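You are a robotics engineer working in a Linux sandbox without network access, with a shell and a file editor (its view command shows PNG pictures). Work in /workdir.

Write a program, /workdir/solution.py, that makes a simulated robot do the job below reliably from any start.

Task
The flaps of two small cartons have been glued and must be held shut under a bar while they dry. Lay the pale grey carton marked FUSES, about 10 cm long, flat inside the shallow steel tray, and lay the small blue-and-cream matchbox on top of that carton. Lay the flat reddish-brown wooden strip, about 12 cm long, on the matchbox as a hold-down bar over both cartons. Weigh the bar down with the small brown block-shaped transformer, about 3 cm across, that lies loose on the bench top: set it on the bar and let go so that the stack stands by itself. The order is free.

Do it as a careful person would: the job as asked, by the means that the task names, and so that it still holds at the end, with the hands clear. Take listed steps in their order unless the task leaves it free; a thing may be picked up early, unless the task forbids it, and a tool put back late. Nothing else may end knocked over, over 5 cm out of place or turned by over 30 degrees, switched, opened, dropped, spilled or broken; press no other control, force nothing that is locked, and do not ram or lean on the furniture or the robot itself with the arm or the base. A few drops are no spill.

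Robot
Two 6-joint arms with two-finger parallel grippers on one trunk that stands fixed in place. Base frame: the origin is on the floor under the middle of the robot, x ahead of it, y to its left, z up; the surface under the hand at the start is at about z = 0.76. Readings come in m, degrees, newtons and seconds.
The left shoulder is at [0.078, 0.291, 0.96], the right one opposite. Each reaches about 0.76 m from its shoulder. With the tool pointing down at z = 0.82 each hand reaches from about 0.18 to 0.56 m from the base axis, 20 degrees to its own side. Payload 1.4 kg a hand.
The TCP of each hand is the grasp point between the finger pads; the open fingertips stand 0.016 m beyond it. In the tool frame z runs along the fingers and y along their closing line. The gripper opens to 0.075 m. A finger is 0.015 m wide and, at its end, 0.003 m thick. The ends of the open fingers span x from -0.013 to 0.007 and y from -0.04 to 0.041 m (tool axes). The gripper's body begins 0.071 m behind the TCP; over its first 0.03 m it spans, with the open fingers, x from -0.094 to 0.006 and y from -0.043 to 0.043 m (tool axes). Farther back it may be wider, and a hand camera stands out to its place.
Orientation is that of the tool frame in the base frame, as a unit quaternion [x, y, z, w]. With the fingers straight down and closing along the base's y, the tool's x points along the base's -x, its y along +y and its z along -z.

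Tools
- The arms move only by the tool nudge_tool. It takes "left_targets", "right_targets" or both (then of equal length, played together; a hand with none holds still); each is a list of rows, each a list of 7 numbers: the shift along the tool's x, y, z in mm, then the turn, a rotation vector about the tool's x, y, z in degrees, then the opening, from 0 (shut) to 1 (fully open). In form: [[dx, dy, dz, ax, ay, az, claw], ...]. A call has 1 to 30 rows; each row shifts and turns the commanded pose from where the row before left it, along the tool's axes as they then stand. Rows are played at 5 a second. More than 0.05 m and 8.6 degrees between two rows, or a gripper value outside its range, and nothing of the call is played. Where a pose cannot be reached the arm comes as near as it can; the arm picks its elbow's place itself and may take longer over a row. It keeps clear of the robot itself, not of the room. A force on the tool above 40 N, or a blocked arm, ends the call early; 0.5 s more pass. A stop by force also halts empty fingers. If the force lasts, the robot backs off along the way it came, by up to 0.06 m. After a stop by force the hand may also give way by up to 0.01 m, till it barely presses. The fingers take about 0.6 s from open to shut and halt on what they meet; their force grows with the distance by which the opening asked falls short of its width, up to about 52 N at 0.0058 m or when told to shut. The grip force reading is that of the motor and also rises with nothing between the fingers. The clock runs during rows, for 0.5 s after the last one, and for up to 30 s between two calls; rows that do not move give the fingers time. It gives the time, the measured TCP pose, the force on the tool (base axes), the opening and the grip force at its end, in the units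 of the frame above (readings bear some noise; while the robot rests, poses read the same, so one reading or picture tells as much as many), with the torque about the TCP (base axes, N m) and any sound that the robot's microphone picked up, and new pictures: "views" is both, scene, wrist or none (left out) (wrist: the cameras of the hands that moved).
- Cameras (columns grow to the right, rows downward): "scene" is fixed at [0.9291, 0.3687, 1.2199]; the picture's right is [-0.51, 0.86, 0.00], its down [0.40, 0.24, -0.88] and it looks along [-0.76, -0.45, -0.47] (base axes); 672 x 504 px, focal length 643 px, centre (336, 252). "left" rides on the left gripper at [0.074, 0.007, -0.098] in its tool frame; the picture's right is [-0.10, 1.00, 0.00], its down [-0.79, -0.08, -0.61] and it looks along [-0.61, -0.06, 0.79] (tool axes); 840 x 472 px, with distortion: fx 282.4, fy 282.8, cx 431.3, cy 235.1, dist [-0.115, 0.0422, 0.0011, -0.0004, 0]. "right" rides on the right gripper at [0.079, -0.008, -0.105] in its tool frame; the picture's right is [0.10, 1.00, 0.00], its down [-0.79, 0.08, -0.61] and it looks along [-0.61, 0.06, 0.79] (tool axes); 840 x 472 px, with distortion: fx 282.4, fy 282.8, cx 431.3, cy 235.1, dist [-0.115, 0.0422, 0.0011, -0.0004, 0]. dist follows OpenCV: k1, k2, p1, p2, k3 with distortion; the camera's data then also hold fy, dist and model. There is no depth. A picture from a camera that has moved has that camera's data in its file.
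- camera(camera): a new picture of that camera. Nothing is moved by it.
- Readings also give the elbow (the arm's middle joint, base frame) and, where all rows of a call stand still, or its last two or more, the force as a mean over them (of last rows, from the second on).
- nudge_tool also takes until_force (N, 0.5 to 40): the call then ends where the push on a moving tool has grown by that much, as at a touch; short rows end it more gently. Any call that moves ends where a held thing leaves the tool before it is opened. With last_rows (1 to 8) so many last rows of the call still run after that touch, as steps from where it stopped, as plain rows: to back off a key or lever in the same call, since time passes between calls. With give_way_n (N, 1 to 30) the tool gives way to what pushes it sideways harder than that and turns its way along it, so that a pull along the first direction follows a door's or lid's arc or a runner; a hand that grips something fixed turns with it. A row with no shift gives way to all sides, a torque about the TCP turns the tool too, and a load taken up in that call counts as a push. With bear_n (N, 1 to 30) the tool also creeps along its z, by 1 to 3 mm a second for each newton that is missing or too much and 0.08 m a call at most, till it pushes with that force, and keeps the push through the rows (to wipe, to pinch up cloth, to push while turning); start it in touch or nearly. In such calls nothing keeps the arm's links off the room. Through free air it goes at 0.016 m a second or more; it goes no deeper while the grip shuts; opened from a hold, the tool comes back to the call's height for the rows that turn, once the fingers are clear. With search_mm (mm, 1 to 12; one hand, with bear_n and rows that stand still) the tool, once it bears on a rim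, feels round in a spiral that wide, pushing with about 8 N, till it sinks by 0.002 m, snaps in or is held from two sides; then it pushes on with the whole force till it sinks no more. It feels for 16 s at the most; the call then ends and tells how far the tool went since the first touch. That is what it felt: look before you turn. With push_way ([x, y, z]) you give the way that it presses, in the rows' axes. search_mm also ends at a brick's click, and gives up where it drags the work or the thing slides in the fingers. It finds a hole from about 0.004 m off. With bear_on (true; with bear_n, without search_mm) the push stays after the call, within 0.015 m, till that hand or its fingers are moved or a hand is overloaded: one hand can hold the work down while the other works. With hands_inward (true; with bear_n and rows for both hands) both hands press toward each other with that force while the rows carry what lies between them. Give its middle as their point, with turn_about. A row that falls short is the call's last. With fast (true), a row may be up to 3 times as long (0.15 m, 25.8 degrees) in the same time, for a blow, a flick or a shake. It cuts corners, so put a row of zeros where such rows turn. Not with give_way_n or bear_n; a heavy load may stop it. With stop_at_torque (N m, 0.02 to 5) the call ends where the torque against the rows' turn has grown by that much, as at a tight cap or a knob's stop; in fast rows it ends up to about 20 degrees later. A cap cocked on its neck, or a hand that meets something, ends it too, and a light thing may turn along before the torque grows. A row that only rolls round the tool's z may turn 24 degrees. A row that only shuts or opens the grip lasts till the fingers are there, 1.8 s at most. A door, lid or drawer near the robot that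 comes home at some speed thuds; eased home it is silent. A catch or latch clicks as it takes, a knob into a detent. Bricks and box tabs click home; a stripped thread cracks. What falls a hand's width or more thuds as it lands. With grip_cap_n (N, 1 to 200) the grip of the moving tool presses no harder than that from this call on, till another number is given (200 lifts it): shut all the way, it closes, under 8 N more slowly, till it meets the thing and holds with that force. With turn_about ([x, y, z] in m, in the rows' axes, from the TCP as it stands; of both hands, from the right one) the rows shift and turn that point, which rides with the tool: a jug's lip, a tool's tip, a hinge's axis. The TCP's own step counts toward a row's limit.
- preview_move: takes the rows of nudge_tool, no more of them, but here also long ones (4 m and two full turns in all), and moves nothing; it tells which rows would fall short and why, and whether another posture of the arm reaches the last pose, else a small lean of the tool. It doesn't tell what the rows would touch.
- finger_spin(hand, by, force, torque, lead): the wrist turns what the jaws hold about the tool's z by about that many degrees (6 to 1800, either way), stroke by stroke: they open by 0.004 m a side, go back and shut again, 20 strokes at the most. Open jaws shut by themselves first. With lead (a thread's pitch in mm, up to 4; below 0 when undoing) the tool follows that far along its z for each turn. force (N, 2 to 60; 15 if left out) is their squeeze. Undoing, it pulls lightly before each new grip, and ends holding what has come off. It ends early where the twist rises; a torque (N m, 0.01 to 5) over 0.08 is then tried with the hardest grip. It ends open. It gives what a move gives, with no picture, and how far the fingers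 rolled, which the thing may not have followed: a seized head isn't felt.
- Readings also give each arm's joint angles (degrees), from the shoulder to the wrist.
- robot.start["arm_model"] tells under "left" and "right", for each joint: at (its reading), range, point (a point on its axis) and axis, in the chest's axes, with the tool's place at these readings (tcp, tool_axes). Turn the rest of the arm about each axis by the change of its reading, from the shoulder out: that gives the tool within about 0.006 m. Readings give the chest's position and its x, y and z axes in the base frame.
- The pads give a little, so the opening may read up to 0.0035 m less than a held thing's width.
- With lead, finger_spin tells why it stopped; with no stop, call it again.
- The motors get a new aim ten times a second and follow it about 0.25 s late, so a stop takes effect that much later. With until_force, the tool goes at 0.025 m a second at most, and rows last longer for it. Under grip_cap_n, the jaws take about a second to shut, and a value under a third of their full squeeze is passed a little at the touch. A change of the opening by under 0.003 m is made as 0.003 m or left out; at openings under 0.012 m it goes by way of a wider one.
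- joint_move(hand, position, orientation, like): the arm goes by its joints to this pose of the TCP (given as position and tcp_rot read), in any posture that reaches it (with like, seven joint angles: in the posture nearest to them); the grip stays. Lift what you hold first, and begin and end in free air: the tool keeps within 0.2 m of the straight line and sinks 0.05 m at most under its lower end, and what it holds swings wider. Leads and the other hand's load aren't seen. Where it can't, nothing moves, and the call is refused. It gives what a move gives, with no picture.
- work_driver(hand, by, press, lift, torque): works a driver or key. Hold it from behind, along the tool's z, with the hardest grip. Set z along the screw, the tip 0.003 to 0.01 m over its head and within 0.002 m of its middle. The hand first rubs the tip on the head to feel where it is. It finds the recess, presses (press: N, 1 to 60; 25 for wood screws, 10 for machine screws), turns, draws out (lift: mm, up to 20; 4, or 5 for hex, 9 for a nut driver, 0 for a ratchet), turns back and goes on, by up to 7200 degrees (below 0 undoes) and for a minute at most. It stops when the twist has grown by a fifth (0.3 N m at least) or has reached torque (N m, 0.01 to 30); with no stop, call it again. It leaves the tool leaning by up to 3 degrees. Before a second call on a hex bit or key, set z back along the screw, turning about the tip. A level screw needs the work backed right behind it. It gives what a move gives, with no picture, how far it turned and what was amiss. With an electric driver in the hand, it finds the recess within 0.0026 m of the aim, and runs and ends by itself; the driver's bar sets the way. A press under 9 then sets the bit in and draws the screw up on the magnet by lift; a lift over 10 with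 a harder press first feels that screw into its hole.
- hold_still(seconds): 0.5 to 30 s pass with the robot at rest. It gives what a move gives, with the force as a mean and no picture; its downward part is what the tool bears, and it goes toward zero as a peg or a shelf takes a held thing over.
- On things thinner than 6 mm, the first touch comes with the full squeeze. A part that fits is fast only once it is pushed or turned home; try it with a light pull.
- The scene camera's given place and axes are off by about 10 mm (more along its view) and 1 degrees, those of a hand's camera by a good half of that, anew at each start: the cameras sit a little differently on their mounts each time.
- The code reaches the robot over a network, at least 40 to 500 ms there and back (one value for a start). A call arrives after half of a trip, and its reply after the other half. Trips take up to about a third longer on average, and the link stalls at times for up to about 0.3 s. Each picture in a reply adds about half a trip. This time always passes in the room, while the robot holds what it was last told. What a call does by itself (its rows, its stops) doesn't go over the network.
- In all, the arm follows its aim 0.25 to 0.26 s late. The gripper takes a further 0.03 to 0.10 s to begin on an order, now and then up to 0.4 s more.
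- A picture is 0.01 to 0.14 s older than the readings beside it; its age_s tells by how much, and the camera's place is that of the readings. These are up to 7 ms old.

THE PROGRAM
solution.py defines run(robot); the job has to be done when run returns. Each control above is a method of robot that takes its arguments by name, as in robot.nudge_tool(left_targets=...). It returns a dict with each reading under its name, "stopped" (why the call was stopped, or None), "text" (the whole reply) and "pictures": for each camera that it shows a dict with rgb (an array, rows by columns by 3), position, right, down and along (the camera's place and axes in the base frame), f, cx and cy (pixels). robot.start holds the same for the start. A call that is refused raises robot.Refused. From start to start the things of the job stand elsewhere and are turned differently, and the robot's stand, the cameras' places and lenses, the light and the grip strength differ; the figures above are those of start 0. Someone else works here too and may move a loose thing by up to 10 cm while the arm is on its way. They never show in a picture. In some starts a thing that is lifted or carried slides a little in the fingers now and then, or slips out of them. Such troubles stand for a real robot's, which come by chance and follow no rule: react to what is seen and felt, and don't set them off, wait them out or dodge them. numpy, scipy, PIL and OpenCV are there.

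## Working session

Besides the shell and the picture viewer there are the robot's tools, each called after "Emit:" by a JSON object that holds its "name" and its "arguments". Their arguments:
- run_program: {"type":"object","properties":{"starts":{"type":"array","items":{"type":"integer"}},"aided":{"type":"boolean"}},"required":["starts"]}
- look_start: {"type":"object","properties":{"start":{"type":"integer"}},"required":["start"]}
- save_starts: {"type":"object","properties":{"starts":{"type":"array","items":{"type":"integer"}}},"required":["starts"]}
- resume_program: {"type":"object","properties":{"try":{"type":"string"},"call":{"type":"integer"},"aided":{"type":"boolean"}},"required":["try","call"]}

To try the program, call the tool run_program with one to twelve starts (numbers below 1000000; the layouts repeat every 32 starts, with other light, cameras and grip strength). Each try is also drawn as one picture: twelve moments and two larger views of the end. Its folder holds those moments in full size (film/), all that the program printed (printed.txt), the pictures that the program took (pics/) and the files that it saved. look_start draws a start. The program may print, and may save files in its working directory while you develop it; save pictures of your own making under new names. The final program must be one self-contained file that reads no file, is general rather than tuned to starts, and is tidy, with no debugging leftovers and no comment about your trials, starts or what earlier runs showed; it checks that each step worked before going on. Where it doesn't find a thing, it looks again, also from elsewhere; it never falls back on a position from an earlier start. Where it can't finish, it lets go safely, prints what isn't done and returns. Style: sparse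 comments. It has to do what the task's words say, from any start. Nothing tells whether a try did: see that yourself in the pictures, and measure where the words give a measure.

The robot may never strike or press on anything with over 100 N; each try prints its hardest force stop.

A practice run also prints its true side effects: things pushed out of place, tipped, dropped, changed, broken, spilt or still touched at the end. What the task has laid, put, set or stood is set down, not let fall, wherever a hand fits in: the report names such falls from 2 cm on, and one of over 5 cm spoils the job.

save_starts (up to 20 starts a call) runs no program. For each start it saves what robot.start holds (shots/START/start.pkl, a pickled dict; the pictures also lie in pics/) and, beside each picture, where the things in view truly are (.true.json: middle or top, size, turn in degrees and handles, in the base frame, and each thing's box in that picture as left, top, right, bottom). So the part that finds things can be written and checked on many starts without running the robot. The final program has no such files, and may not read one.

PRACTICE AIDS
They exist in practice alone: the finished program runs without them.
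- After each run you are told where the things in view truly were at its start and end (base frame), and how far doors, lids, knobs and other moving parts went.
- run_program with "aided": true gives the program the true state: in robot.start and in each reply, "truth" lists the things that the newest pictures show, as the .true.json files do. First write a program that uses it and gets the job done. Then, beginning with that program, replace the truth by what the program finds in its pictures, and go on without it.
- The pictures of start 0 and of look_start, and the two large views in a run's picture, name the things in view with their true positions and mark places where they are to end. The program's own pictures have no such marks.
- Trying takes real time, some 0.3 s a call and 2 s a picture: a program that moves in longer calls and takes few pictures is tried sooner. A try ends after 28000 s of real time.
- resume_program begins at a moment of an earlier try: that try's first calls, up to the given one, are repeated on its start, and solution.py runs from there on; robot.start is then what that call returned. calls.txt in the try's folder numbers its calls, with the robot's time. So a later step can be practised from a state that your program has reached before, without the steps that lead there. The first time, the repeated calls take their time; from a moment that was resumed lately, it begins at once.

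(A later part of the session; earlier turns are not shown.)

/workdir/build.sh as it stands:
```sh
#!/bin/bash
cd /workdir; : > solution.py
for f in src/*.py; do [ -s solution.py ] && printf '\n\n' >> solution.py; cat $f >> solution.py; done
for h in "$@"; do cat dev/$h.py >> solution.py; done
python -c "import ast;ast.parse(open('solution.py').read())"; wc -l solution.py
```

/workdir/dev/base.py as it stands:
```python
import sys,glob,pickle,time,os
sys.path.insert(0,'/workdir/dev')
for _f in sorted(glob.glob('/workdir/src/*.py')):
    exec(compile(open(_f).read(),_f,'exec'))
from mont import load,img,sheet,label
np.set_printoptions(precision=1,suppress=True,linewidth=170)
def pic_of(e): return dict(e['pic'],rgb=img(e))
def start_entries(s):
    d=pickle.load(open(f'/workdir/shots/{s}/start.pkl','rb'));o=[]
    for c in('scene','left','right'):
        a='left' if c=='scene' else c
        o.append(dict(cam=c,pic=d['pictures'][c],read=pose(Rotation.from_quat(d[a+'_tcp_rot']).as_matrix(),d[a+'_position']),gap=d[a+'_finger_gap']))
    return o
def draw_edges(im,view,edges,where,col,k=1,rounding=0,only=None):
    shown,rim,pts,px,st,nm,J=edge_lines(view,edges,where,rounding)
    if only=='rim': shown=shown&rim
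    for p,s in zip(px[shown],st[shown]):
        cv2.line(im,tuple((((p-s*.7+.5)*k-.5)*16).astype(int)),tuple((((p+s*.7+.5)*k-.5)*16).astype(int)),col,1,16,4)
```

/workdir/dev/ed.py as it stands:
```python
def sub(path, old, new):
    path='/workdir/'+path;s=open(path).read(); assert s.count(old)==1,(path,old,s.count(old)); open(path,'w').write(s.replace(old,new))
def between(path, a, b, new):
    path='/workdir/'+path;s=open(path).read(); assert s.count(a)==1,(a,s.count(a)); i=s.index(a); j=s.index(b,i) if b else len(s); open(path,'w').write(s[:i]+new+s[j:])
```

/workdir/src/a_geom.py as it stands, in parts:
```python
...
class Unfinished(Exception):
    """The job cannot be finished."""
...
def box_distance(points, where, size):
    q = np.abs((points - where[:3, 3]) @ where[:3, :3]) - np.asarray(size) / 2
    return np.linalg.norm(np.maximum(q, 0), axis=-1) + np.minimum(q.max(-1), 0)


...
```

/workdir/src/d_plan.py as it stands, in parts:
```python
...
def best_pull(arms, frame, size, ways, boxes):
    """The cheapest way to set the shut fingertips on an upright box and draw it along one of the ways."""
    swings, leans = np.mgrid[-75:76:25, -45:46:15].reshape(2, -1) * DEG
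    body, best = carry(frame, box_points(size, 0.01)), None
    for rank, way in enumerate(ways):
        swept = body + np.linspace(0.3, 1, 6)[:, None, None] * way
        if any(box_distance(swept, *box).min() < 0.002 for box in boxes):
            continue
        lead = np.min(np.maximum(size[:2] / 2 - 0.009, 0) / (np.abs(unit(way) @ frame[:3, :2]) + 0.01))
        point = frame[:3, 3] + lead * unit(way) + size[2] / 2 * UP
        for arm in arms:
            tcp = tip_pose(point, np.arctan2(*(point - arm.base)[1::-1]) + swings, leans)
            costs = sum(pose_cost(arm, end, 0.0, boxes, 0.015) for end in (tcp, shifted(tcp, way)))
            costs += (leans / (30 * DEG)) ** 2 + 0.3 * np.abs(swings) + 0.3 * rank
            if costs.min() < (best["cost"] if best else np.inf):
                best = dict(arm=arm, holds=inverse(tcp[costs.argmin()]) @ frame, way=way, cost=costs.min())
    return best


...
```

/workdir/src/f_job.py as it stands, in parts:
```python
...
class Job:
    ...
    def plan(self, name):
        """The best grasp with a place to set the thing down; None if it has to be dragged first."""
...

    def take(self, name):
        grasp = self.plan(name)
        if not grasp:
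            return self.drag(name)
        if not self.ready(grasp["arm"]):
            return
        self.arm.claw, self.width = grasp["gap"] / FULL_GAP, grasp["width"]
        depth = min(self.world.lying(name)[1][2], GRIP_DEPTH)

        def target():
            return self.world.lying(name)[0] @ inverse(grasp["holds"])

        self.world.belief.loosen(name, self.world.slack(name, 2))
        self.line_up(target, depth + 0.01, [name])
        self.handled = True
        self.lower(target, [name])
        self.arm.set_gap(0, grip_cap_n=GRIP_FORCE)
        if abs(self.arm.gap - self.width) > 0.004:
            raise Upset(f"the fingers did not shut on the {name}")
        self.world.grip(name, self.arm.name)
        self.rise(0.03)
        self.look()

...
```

View /workdir/out/a.png

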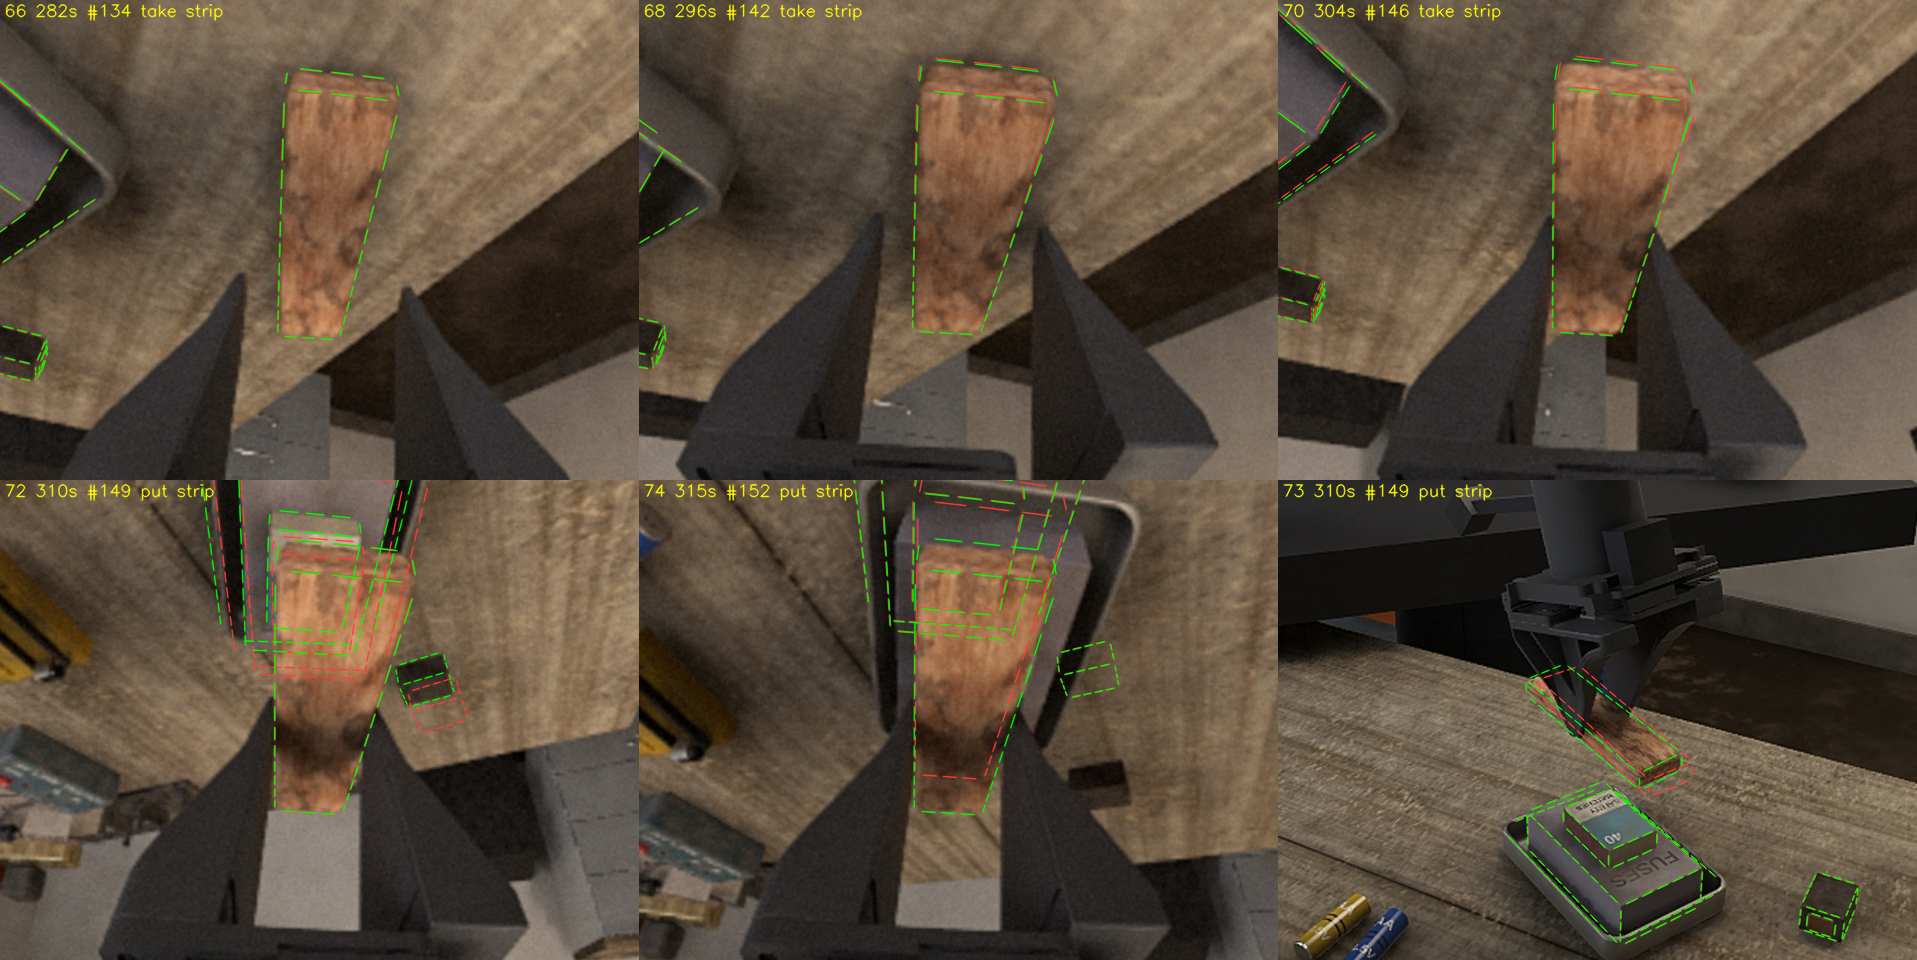

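```bash
cd /workdir/dev && export OMP_NUM_THREADS=1 OPENBLAS_NUM_THREADS=1 && PYTHONPATH=. python - <<'EOF'
from ed import *
sub('src/d_plan.py','''        swept = body + np.linspace(0.3, 1, 6)[:, None, None] * way
        if any(box_distance(swept, *box).min() < 0.002 for box in boxes):
            continue
''','''        swept = body + np.linspace(0.3, 1, 6)[:, None, None] * way
        room = min([box_distance(swept, *box).min() for box in boxes], default=1)
        if room < 0.002:
            continue
''')
sub('src/d_plan.py','''0.3 * np.abs(swings) + 0.3 * rank
''','''0.3 * np.abs(swings) + 0.3 * rank + 6 * np.exp(-room / 0.012)
''')
sub('src/f_job.py','''    def take(self, name):
        grasp = self.plan(name)
''','''    def take(self, name):
        if self.settings[name] > 6:
            raise Unfinished(f"the {name} could not be set in its place")
        grasp = self.plan(name)
''')
EOF
cd .. && ./build.sh hook && cd dev && cat t_job0.py && (time python t_job0.py 2>&1 | tail -30)
```

```text
1700 solution.py
from truecam import *
class Fake:
    Refused=type('Refused',(Exception,),{})
    def __init__(s,k): s.start=pickle.load(open(f'/workdir/shots/{k}/start.pkl','rb'))
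def one(k):
    f=Fake(k);j=Job(f);W=j.world;t=time.time();T=entries(f'shot{k}')[0]['T']
    W.follow('left',j.arm.read)
    vs=[W.take_in(c,f.start['pictures'][c],'left',j.arm.gap) for c in('left','scene')]
    W.take_stock(vs,False);t1=time.time();W.take_stock(vs,False);t2=time.time()
    P=np.array([W[n][:2,3]-T[n][0][:2,3] for n in STACK if n in W]);m=np.median(P,0)
    return (k,[(n[:3],int(np.linalg.norm(W[n][:2,3]-T[n][0][:2,3]-m)*1e3),int(abs(wrap(heading(W[n])-heading(T[n][0]),np.pi))/DEG)) if n in W else None for n in STACK],'%.1f %.1f'%(t1-t,t2-t1))
with mp.Pool(2) as P:
    for r in P.map(one,range(20)): print(*r)
0 [('tra', 0, 1), ('car', 3, 1), ('mat', 4, 1), ('str', 26, 1), ('tra', 3, 0)] 4.5 1.5
1 [('tra', 2, 0), ('car', 0, 0), ('mat', 1, 0), ('str', 0, 0), ('tra', 1, 0)] 5.0 1.3
2 [('tra', 0, 2), ('car', 3, 1), ('mat', 1, 2), ('str', 6, 2), ('tra', 5, 1)] 4.7 1.5
3 [('tra', 0, 0), ('car', 4, 1), ('mat', 0, 0), ('str', 2, 0), ('tra', 3, 1)] 4.6 1.6
4 [('tra', 0, 0), ('car', 0, 0), ('mat', 0, 0), ('str', 0, 0), ('tra', 0, 0)] 4.8 1.9
5 [('tra', 0, 0), ('car', 0, 0), ('mat', 0, 0), ('str', 1, 0), ('tra', 2, 0)] 5.2 1.8
6 [('tra', 1, 0), ('car', 0, 0), ('mat', 1, 0), ('str', 0, 0), ('tra', 1, 1)] 4.8 1.3
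7 [('tra', 2, 0), ('car', 1, 0), ('mat', 0, 0), ('str', 1, 0), ('tra', 0, 0)] 5.3 1.7
8 [('tra', 0, 0), ('car', 1, 0), ('mat', 0, 0), ('str', 0, 1), ('tra', 2, 1)] 4.6 1.7
9 [('tra', 1, 0), ('car', 0, 0), ('mat', 0, 0), ('str', 0, 0), ('tra', 0, 1)] 4.9 1.8
10 [('tra', 1, 0), ('car', 2, 0), ('mat', 2, 1), ('str', 0, 0), ('tra', 1, 0)] 4.7 1.3
11 [('tra', 3, 2), ('car', 9, 1), ('mat', 2, 0), ('str', 13, 4), ('tra', 6, 1)] 4.5 1.5
12 [('tra', 3, 2), ('car', 5, 1), ('mat', 3, 1), ('str', 2, 1), ('tra', 5, 1)] 4.6 1.4
13 [('tra', 1, 0), ('car', 3, 0), ('mat', 3, 1), ('str', 0, 1), ('tra', 1, 0)] 4.9 1.5
14 [('tra', 1, 0), ('car', 0, 0), ('mat', 0, 0), ('str', 0, 0), ('tra', 1, 0)] 5.2 1.8
15 [('tra', 0, 0), ('car', 0, 0), ('mat', 0, 0), ('str', 0, 0), ('tra', 2, 1)] 4.5 1.4
16 [('tra', 0, 0), ('car', 0, 0), ('mat', 1, 0), ('str', 1, 0), ('tra', 1, 0)] 4.7 1.6
17 [('tra', 0, 0), ('car', 3, 1), ('mat', 0, 0), ('str', 2, 0), ('tra', 3, 0)] 5.1 1.5
18 [('tra', 1, 0), ('car', 2, 0), ('mat', 0, 1), ('str', 0, 0), ('tra', 3, 0)] 4.2 1.4
19 [('tra', 1, 1), ('car', 2, 0), ('mat', 1, 0), ('str', 4, 0), ('tra', 4, 0)] 4.4 1.3
real	1m9.636s
user	2m5.291s
sys	0m1.108s
```

Emit:
{"name": "run_program", "arguments": {"starts": [9,5,0,7,10,12,15,16,17,18], "aided": true}}

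```text
start 9: the program ran to its end; ended at 297 s after 180 calls; force stops 0; side effects: none; picture: runs/016_start9/film.png
truly, at the start (base frame, m): fuse box middle [0.339, -0.152, 0.775], turned 104.0 degrees; parts tray middle [0.523, -0.074, 0.77], turned -79.0 degrees; matchbox middle [0.24, -0.11, 0.767], turned -147.0 degrees; wooden offcut middle [0.397, 0.001, 0.766], turned -142.0 degrees; small transformer middle [0.559, 0.064, 0.769], turned 45.0 degrees; AA battery middle [0.486, -0.221, 0.767], turned 130.0 degrees; AA battery middle [0.507, -0.2, 0.767], turned 138.0 degrees; dusting brush middle [0.535, -0.371, 0.766], turned 115.0 degrees; black test button middle [0.601, -0.244, 0.78], slid to -0.0 (shut 0.0, open 0.001); sprung battery contact middle [0.614, -0.178, 0.785], slid to -0.0 (shut 0.0, open 0.004); battery checker middle [0.608, -0.212, 0.775], turned -143.0 degrees; anode lead middle [0.458, -0.557, 0.897]; opened television middle [0.423, -0.647, 0.926], turned 78.0 degrees; yoke harness middle [0.446, -0.612, 0.867]; solder reel middle [0.679, -0.367, 0.773], turned 5.0 degrees
truly, at the end (base frame, m): fuse box middle [0.525, -0.076, 0.779], turned 11.0 degrees; parts tray middle [0.523, -0.074, 0.77], turned -78.0 degrees; matchbox middle [0.174, -0.138, 0.767], turned -152.0 degrees; wooden offcut middle [0.397, 0.001, 0.766], turned -142.0 degrees; small transformer middle [0.559, 0.064, 0.769], turned 45.0 degrees
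truly, parts that move: black test button slides from 0 (shut) to 1 (open) mm: -0 at the start, -0 to -0 on the way, -0 at the end; sprung battery contact slides from 0 (shut) to 4 (open) mm: -0 at the start, -0 to -0 on the way, -0 at the end; tester switch turns from -10 (shut) to 10 (open) degrees: -10 at the start, -10 to -10 on the way, -10 at the end
Trying again: things have moved since the step was planned
Trying again: the matchbox is not where it was
Trying again: the matchbox is not where it was
Trying again: the matchbox is not where it was
Trying again: the matchbox is not where it was
Trying again: the matchbox is not where it was
Trying again: the matchbox is not where it was
Trying again: the matchbox is not where it was
Trying again: the matchbox is not where it was
Trying again: the matchbox is not where it was
Trying again: the matchbox is not where it was
Not done: too many attempts failed. Not stacked: matchbox, strip, transformer.

start 5: the program ran to its end; ended at 312 s after 219 calls; force stops 0; side effects: none; picture: runs/016_start5/film.png
truly, at the start (base frame, m): fuse box middle [0.258, -0.132, 0.775], turned 79.0 degrees; parts tray middle [0.398, -0.074, 0.77], turned 52.0 degrees; matchbox middle [0.278, -0.015, 0.767], turned 40.0 degrees; wooden offcut middle [0.46, 0.076, 0.766], turned -166.0 degrees; small transformer middle [0.559, 0.064, 0.769], turned 45.0 degrees; AA battery middle [0.486, -0.221, 0.767], turned 130.0 degrees; AA battery middle [0.507, -0.2, 0.767], turned 138.0 degrees; dusting brush middle [0.535, -0.371, 0.766], turned 115.0 degrees; battery checker middle [0.608, -0.212, 0.775], turned -143.0 degrees; anode lead middle [0.458, -0.557, 0.897]
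truly, at the end (base frame, m): fuse box middle [0.398, -0.074, 0.779], turned 143.0 degrees; parts tray middle [0.398, -0.074, 0.77], turned 52.0 degrees; matchbox middle [0.398, -0.073, 0.801], turned 144.0 degrees; wooden offcut middle [0.399, -0.074, 0.814], turned -127.0 degrees; small transformer middle [0.398, -0.072, 0.829], turned 53.0 degrees
truly, parts that move: black test button slides from 0 (shut) to 1 (open) mm: -0 at the start, -0 to -0 on the way, -0 at the end; sprung battery contact slides from 0 (shut) to 4 (open) mm: -0 at the start, -0 to -0 on the way, -0 at the end; tester switch turns from -10 (shut) to 10 (open) degrees: -10 at the start, -10 to -10 on the way, -10 at the end
Done: the carton, matchbox, strip and transformer stand stacked in the tray.

start 0: the program ran to its end; ended at 373 s after 220 calls; force stops 0; side effects: none; picture: runs/016_start0/film.png
truly, at the start (base frame, m): fuse box middle [0.325, -0.151, 0.775], turned 130.0 degrees; parts tray middle [0.483, 0.008, 0.77], turned -135.0 degrees; matchbox middle [0.221, -0.064, 0.767], turned 42.0 degrees; wooden offcut middle [0.445, 0.15, 0.766], turned -88.0 degrees; small transformer middle [0.559, 0.134, 0.769], turned 45.0 degrees; AA battery middle [0.486, -0.15, 0.767], turned 130.0 degrees; AA battery middle [0.507, -0.129, 0.767], turned 138.0 degrees; dusting brush middle [0.535, -0.3, 0.766], turned 115.0 degrees; black test button middle [0.601, -0.173, 0.78], slid to -0.0 (shut 0.0, open 0.001); sprung battery contact middle [0.614, -0.107, 0.785], slid to -0.0 (shut 0.0, open 0.004); battery checker middle [0.608, -0.141, 0.775], turned -143.0 degrees; anode lead middle [0.458, -0.486, 0.897]; solder reel middle [0.679, -0.296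, 0.773], turned 5.0 degrees
truly, at the end (base frame, m): fuse box middle [0.489, 0.017, 0.779], turned 134.0 degrees; parts tray middle [0.484, 0.008, 0.77], turned -135.0 degrees; matchbox middle [0.488, 0.013, 0.801], turned 150.0 degrees; wooden offcut middle [0.49, 0.013, 0.814], turned 44.0 degrees; small transformer middle [0.491, 0.013, 0.829], turned 43.0 degrees
truly, parts that move: black test button slides from 0 (shut) to 1 (open) mm: -0 at the start, -0 to -0 on the way, -0 at the end; sprung battery contact slides from 0 (shut) to 4 (open) mm: -0 at the start, -0 to -0 on the way, -0 at the end; tester switch turns from -10 (shut) to 10 (open) degrees: -10 at the start, -10 to -10 on the way, -10 at the end
Done: the carton, matchbox, strip and transformer stand stacked in the tray.

start 7: the program ran to its end; ended at 434 s after 219 calls; force stops 0; side effects: none; picture: runs/016_start7/film.png
truly, at the start (base frame, m): fuse box middle [0.388, -0.162, 0.775], turned -22.0 degrees; parts tray middle [0.464, -0.038, 0.77], turned 118.0 degrees; matchbox middle [0.345, 0.034, 0.767], turned 106.0 degrees; wooden offcut middle [0.497, 0.142, 0.766], turned -37.0 degrees; small transformer middle [0.594, 0.099, 0.769], turned 45.0 degrees; AA battery middle [0.521, -0.186, 0.767], turned 130.0 degrees; AA battery middle [0.542, -0.164, 0.767], turned 138.0 degrees; dusting brush middle [0.57, -0.335, 0.766], turned 115.0 degrees; sprung battery contact middle [0.649, -0.143, 0.785], slid to -0.0 (shut 0.0, open 0.004); black test button middle [0.636, -0.209, 0.78], slid to -0.0 (shut 0.0, open 0.001); battery checker middle [0.643, -0.177, 0.775], turned -143.0 degrees
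truly, at the end (base frame, m): fuse box middle [0.465, -0.034, 0.779], turned -152.0 degrees; parts tray middle [0.464, -0.038, 0.77], turned 118.0 degrees; matchbox middle [0.465, -0.034, 0.801], turned 28.0 degrees; wooden offcut middle [0.467, -0.034, 0.814], turned -63.0 degrees; small transformer middle [0.468, -0.033, 0.829], turned 26.0 degrees
truly, parts that move: sprung battery contact slides from 0 (shut) to 4 (open) mm: -0 at the start, -0 to -0 on the way, -0 at the end; black test button slides from 0 (shut) to 1 (open) mm: -0 at the start, -0 to -0 on the way, -0 at the end; tester switch turns from -10 (shut) to 10 (open) degrees: -10 at the start, -10 to -10 on the way, -10 at the end
Done: the carton, matchbox, strip and transformer stand stacked in the tray.

start 10: the program ran to its end; ended at 368 s after 258 calls; force stops 0; side effects: none; picture: runs/016_start10/film.png
truly, at the start (base frame, m): fuse box middle [0.38, -0.17, 0.775], turned -158.0 degrees; parts tray middle [0.571, -0.037, 0.77], turned -14.0 degrees; matchbox middle [0.371, -0.023, 0.767], turned -120.0 degrees; wooden offcut middle [0.5, 0.105, 0.766], turned -126.0 degrees; small transformer middle [0.629, 0.064, 0.769], turned 45.0 degrees; AA battery middle [0.556, -0.221, 0.767], turned 130.0 degrees; AA battery middle [0.577, -0.2, 0.767], turned 138.0 degrees; dusting brush middle [0.606, -0.371, 0.766], turned 115.0 degrees; battery checker middle [0.679, -0.212, 0.775], turned -143.0 degrees
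truly, at the end (base frame, m): fuse box middle [0.579, -0.032, 0.779], turned -104.0 degrees; parts tray middle [0.571, -0.037, 0.77], turned -14.0 degrees; matchbox middle [0.581, -0.031, 0.801], turned -104.0 degrees; wooden offcut middle [0.583, -0.027, 0.814], turned 167.0 degrees; small transformer middle [0.585, -0.027, 0.829], turned 77.0 degrees
truly, parts that move: sprung battery contact slides from 0 (shut) to 4 (open) mm: -0 at the start, -0 to -0 on the way, -0 at the end; black test button slides from 0 (shut) to 1 (open) mm: -0 at the start, -0 to -0 on the way, -0 at the end
Trying again: the right arm stopped: stopped in row 5 (right hand): the held thing left the tool; the commanded pose is now the measured one
Trying again: things have moved since the step was planned
Done: the carton, matchbox, strip and transformer stand stacked in the tray.

start 12: the program ran to its end; ended at 434 s after 218 calls; force stops 0; side effects: none; picture: runs/016_start12/film.png
truly, at the start (base frame, m): fuse box middle [0.267, -0.061, 0.775], turned -146.0 degrees; parts tray middle [0.482, -0.086, 0.77], turned 40.0 degrees; matchbox middle [0.327, -0.003, 0.767], turned 70.0 degrees; wooden offcut middle [0.439, 0.067, 0.766], turned 45.0 degrees; small transformer middle [0.594, 0.099, 0.769], turned 45.0 degrees; AA battery middle [0.521, -0.186, 0.767], turned 130.0 degrees; AA battery middle [0.542, -0.164, 0.767], turned 138.0 degrees; dusting brush middle [0.57, -0.335, 0.766], turned 115.0 degrees; sprung battery contact middle [0.649, -0.143, 0.785], slid to -0.0 (shut 0.0, open 0.004); black test button middle [0.636, -0.209, 0.78], slid to -0.0 (shut 0.0, open 0.001); battery checker middle [0.643, -0.177, 0.775], turned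 -143.0 degrees; anode lead middle [0.493, -0.522, 0.897]
truly, at the end (base frame, m): fuse box middle [0.483, -0.086, 0.779], turned -51.0 degrees; parts tray middle [0.482, -0.086, 0.77], turned 40.0 degrees; matchbox middle [0.484, -0.087, 0.801], turned 130.0 degrees; wooden offcut middle [0.483, -0.093, 0.814], turned 39.0 degrees; small transformer middle [0.486, -0.093, 0.829], turned 39.0 degrees
truly, parts that move: sprung battery contact slides from 0 (shut) to 4 (open) mm: -0 at the start, -0 to -0 on the way, -0 at the end; black test button slides from 0 (shut) to 1 (open) mm: -0 at the start, -0 to -0 on the way, -0 at the end; tester switch turns from -10 (shut) to 10 (open) degrees: -10 at the start, -10 to -10 on the way, -10 at the end
Done: the carton, matchbox, strip and transformer stand stacked in the tray.

start 15: the program ran to its end; ended at 390 s after 224 calls; force stops 0; side effects: none; picture: runs/016_start15/film.png
truly, at the start (base frame, m): fuse box middle [0.37, -0.114, 0.775], turned 174.0 degrees; parts tray middle [0.508, 0.042, 0.77], turned 146.0 degrees; matchbox middle [0.349, 0.011, 0.767], turned -34.0 degrees; wooden offcut middle [0.395, 0.131, 0.766], turned 93.0 degrees; small transformer middle [0.559, 0.134, 0.769], turned 45.0 degrees; AA battery middle [0.486, -0.15, 0.767], turned 130.0 degrees; AA battery middle [0.507, -0.129, 0.767], turned 138.0 degrees; dusting brush middle [0.535, -0.3, 0.766], turned 115.0 degrees; sprung battery contact middle [0.614, -0.107, 0.785], slid to -0.0 (shut 0.0, open 0.004); battery checker middle [0.608, -0.142, 0.775], turned -143.0 degrees
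truly, at the end (base frame, m): fuse box middle [0.512, 0.042, 0.779], turned -124.0 degrees; parts tray middle [0.509, 0.042, 0.77], turned 146.0 degrees; matchbox middle [0.514, 0.043, 0.801], turned 57.0 degrees; wooden offcut middle [0.513, 0.042, 0.814], turned 146.0 degrees; small transformer middle [0.514, 0.043, 0.829], turned 56.0 degrees
truly, parts that move: sprung battery contact slides from 0 (shut) to 4 (open) mm: -0 at the start, -0 to -0 on the way, -0 at the end; black test button slides from 0 (shut) to 1 (open) mm: -0 at the start, -0 to -0 on the way, -0 at the end; tester switch turns from -10 (shut) to 10 (open) degrees: -10 at the start, -10 to -10 on the way, -10 at the end
Trying again: the transformer is not where it was
Done: the carton, matchbox, strip and transformer stand stacked in the tray.

start 16: the program ran to its end; ended at 336 s after 224 calls; force stops 0; side effects: none; picture: runs/016_start16/film.png
truly, at the start (base frame, m): fuse box middle [0.324, -0.208, 0.775], turned -11.0 degrees; parts tray middle [0.529, -0.088, 0.77], turned -18.0 degrees; matchbox middle [0.298, 0.02, 0.767], turned 142.0 degrees; wooden offcut middle [0.397, 0.068, 0.766], turned 58.0 degrees; small transformer middle [0.559, 0.064, 0.769], turned 45.0 degrees; AA battery middle [0.486, -0.221, 0.767], turned 130.0 degrees; AA battery middle [0.507, -0.2, 0.767], turned 138.0 degrees; dusting brush middle [0.535, -0.371, 0.766], turned 115.0 degrees; black test button middle [0.601, -0.244, 0.78], slid to -0.0 (shut 0.0, open 0.001); sprung battery contact middle [0.614, -0.178, 0.785], slid to -0.0 (shut 0.0, open 0.004); battery checker middle [0.608, -0.212, 0.775], turned -143.0 degrees; anode lead middle [0.458,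 -0.557, 0.897]; solder reel middle [0.679, -0.367, 0.773], turned 5.0 degrees; opened television middle [0.423, -0.647, 0.926], turned 78.0 degrees; yoke harness middle [0.446, -0.612, 0.867]; brass wool tip cleaner middle [0.746, -0.301, 0.773], turned 45.0 degrees
truly, at the end (base frame, m): fuse box middle [0.531, -0.08, 0.779], turned 71.0 degrees; parts tray middle [0.529, -0.088, 0.77], turned -18.0 degrees; matchbox middle [0.532, -0.08, 0.801], turned 71.0 degrees; wooden offcut middle [0.534, -0.074, 0.814], turned -19.0 degrees; small transformer middle [0.535, -0.076, 0.829], turned 70.0 degrees
truly, parts that move: black test button slides from 0 (shut) to 1 (open) mm: -0 at the start, -0 to -0 on the way, -0 at the end; sprung battery contact slides from 0 (shut) to 4 (open) mm: -0 at the start, -0 to -0 on the way, -0 at the end; tester switch turns from -10 (shut) to 10 (open) degrees: -10 at the start, -10 to -10 on the way, -10 at the end
Done: the carton, matchbox, strip and transformer stand stacked in the tray.

start 17: the program ran to its end; ended at 327 s after 214 calls; force stops 0; side effects: none; picture: runs/016_start17/film.png
truly, at the start (base frame, m): fuse box middle [0.226, -0.155, 0.775], turned -66.0 degrees; parts tray middle [0.42, -0.026, 0.77], turned -128.0 degrees; matchbox middle [0.267, -0.038, 0.767], turned 74.0 degrees; wooden offcut middle [0.385, 0.119, 0.766], turned -168.0 degrees; small transformer middle [0.559, 0.134, 0.769], turned 45.0 degrees; AA battery middle [0.486, -0.15, 0.767], turned 130.0 degrees; AA battery middle [0.507, -0.129, 0.767], turned 138.0 degrees; dusting brush middle [0.535, -0.3, 0.766], turned 115.0 degrees; black test button middle [0.601, -0.173, 0.78], slid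 to -0.0 (shut 0.0, open 0.001); battery checker middle [0.608, -0.142, 0.775], turned -143.0 degrees; sprung battery contact middle [0.614, -0.107, 0.785], slid to -0.0 (shut 0.0, open 0.004); anode lead middle [0.458, -0.486, 0.897]; solder reel middle [0.679, -0.296, 0.773], turned 5.0 degrees; opened television middle [0.423, -0.576, 0.926], turned 78.0 degrees; yoke harness middle [0.446, -0.541, 0.867]; TV main board middle [0.501, -0.493, 0.807], turned 78.0 degrees
truly, at the end (base frame, m): fuse box middle [0.423, -0.018, 0.779], turned -38.0 degrees; parts tray middle [0.419, -0.025, 0.77], turned -128.0 degrees; matchbox middle [0.423, -0.021, 0.801], turned 142.0 degrees; wooden offcut middle [0.424, -0.02, 0.814], turned -128.0 degrees; small transformer middle [0.423, -0.021, 0.829], turned -112.0 degrees
truly, parts that move: black test button slides from 0 (shut) to 1 (open) mm: -0 at the start, -0 to -0 on the way, -0 at the end; sprung battery contact slides from 0 (shut) to 4 (open) mm: -0 at the start, -0 to -0 on the way, -0 at the end; mains switch turns from -10 (shut) to 10 (open) degrees: 10 at the start, 10 to 10 on the way, 10 at the end; tester switch turns from -10 (shut) to 10 (open) degrees: -10 at the start, -10 to -10 on the way, -10 at the end
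Done: the carton, matchbox, strip and transformer stand stacked in the tray.

start 18: the program ran to its end; ended at 460 s after 241 calls; force stops 0; side effects: none; picture: runs/016_start18/film.png
truly, at the start (base frame, m): fuse box middle [0.293, -0.268, 0.775], turned 166.0 degrees; parts tray middle [0.498, -0.137, 0.77], turned 50.0 degrees; matchbox middle [0.344, -0.071, 0.767], turned 19.0 degrees; wooden offcut middle [0.518, 0.021, 0.766], turned -128.0 degrees; small transformer middle [0.629, 0.064, 0.769], turned 45.0 degrees; AA battery middle [0.556, -0.221, 0.767], turned 130.0 degrees; AA battery middle [0.577, -0.2, 0.767], turned 138.0 degrees; dusting brush middle [0.606, -0.371, 0.766], turned 115.0 degrees; sprung battery contact middle [0.684, -0.178, 0.785], slid to -0.0 (shut 0.0, open 0.004); battery checker middle [0.679, -0.212, 0.775], turned -143.0 degrees; anode lead middle [0.528, -0.557, 0.897]; opened television middle [0.493, -0.647, 0.926], turned 78.0 degrees
truly, at the end (base frame, m): fuse box middle [0.506, -0.14, 0.779], turned 140.0 degrees; parts tray middle [0.498, -0.136, 0.77], turned 50.0 degrees; matchbox middle [0.504, -0.138, 0.801], turned 138.0 degrees; wooden offcut middle [0.503, -0.14, 0.814], turned -130.0 degrees; small transformer middle [0.502, -0.139, 0.829], turned 50.0 degrees
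truly, parts that move: sprung battery contact slides from 0 (shut) to 4 (open) mm: -0 at the start, -0 to -0 on the way, -0 at the end; black test button slides from 0 (shut) to 1 (open) mm: -0 at the start, -0 to -0 on the way, -0 at the end; tester switch turns from -10 (shut) to 10 (open) degrees: -10 at the start, -10 to -10 on the way, -10 at the end
Trying again: things have moved since the step was planned
Trying again: the right arm stopped: stopped in row 5 (right hand): the held thing left the tool; the commanded pose is now the measured one
Done: the carton, matchbox, strip and transformer stand stacked in the tray.
```

```bash
cd /workdir && sed -n '/take matchbox/,$p' runs/016_start9/o.txt | head -60 | cut -c1-220
```

```text
120s #65 take matchbox @24
   plan right lean 15 w 0.036 gap 0.058 cost 0.9
   . 25 s  tray+ 1.69/1.69 v0.6 carto+ 2.31/2.31 v0.7 strip+ 2.28/2.28 v1.0 match+ 0.21/0.46/2.01 v1.0 trans+ 2.06/2.08 v1.0
   . 24 r  tray+ 1.60/1.77 v0.3 carto+ 2.30/2.31 v0.5 strip+ 2.26/2.28 v1.0 match+ 1.80/1.80 v1.0
   UPSET 129s #70 things have moved since the step was planned
129s #70 recover  @26
   . 27 s  tray+ 1.65/1.67 v0.6 carto+ 2.28/2.27 v0.7 strip+ 2.30/2.31 v1.0 match+ 2.04/2.05 v1.0 trans+ 2.06/2.08 v1.0
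   . 26 r  tray+ 1.62/1.76 v0.4 carto+ 2.27/2.27 v0.6 strip+ 2.28/2.30 v1.0 match+ 1.77/1.77 v1.0 trans+ 1.86/1.86 v1.0
136s #75 take matchbox @28
136s #75 drag matchbox @28
   . 29 s  tray+ 1.66/1.70 v0.6 carto+ 2.31/2.31 v0.7 strip+ 2.34/2.33 v1.0 match+ 2.07/2.08 v1.0 trans+ 2.12/2.11 v1.0
   . 28 r  match- 0.52/0.54 v0.9
   UPSET 146s #80 the matchbox is not where it was
146s #80 recover  @30
   . 31 s  tray+ 1.61/1.60 v0.6 carto+ 2.31/2.30 v0.7 strip+ 2.33/2.33 v1.0 match+ 2.03/2.04 v1.0 trans+ 2.14/2.12 v1.0
   . 30 r  match? 1.03/1.05 v1.0
155s #86 take matchbox @32
155s #86 drag matchbox @32
   . 33 s  tray+ 1.65/1.69 v0.6 carto+ 2.32/2.32 v0.7 strip+ 2.33/2.33 v1.0 match+ 2.06/2.07 v1.0 trans+ 2.10/2.12 v1.0
   . 32 r  match- 0.42/0.42 v0.9
   UPSET 162s #91 the matchbox is not where it was
162s #91 recover  @34
   . 35 s  tray+ 1.68/1.68 v0.6 carto+ 2.29/2.29 v0.7 strip+ 2.32/2.32 v1.0 match+ 2.06/2.06 v1.0 trans+ 2.08/2.09 v1.0
   . 34 r  match- 0.88/0.89 v1.0
170s #97 take matchbox @36
170s #97 drag matchbox @36
   . 37 s  tray+ 1.68/1.65 v0.6 carto+ 2.30/2.29 v0.7 strip+ 2.33/2.33 v1.0 match+ 2.06/2.06 v1.0 trans+ 2.12/2.12 v1.0
   . 36 r  match- 0.39/0.38 v0.9
   UPSET 178s #102 the matchbox is not where it was
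178s #102 recover  @38
   . 39 s  tray+ 1.71/1.70 v0.6 carto+ 2.31/2.31 v0.7 strip+ 2.31/2.32 v1.0 match+ 2.04/2.04 v1.0 trans+ 2.12/2.12 v1.0
   . 38 r  match? 0.95/0.95 v1.0
186s #108 take matchbox @40
186s #108 drag matchbox @40
   . 41 s  tray+ 1.66/1.61 v0.6 carto+ 2.29/2.29 v0.7 strip+ 2.31/2.31 v1.0 match+ 2.06/2.06 v1.0 trans+ 2.09/2.08 v1.0
   . 40 r  match- 0.39/0.37 v0.9
   UPSET 193s #113 the matchbox is not where it was
193s #113 recover  @42
   . 43 s  tray+ 1.65/1.67 v0.6 carto+ 2.30/2.31 v0.7 strip+ 2.34/2.34 v1.0 match+ 2.06/2.06 v1.0 trans+ 2.10/2.10 v1.0
   . 42 r  match- 0.87/0.88 v1.0
202s #119 take matchbox @44
202s #119 drag matchbox @44
   . 45 s  tray+ 1.66/1.71 v0.6 carto+ 2.31/2.31 v0.7 strip+ 2.34/2.34 v1.0 match+ 2.07/2.07 v1.0 trans+ 2.12/2.11 v1.0
   . 44 r  match- 0.39/0.39 v0.9
   UPSET 209s #124 the matchbox is not where it was
209s #124 recover  @46
   . 47 s  tray+ 1.66/1.66 v0.6 carto+ 2.30/2.30 v0.7 strip+ 2.35/2.35 v1.0 match+ 2.05/2.05 v1.0 trans+ 2.12/2.12 v1.0
   . 46 r  match- 0.87/0.88 v1.0
217s #130 take matchbox @48
217s #130 drag matchbox @48
   . 49 s  tray+ 1.66/1.66 v0.6 carto+ 2.30/2.30 v0.7 strip+ 2.33/2.33 v1.0 match+ 2.06/2.06 v1.0 trans+ 2.08/2.08 v1.0
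   . 48 r  match- 0.41/0.39 v0.9
   UPSET 225s #135 the matchbox is not where it was
225s #135 recover  @50
   . 51 s  tray+ 1.67/1.69 v0.6 carto+ 2.31/2.30 v0.7 strip+ 2.34/2.34 v1.0 match+ 2.05/2.05 v1.0 trans+ 2.12/2.12 v1.0
   . 50 r  match- 0.88/0.89 v1.0
233s #141 take matchbox @52
233s #141 drag matchbox @52
   . 53 s  tray+ 1.72/1.75 v0.6 carto+ 2.30/2.31 v0.7 strip+ 2.33/2.33 v1.0 match+ 2.06/2.06 v1.0 trans+ 2.11/2.12 v1.0
   . 52 r  match- 0.44/0.45 v0.9
```

```bash
cd /workdir/dev && python show.py 016_start9 26,28,29,30 1.3 b matchbox
```

```text
(no output)
```

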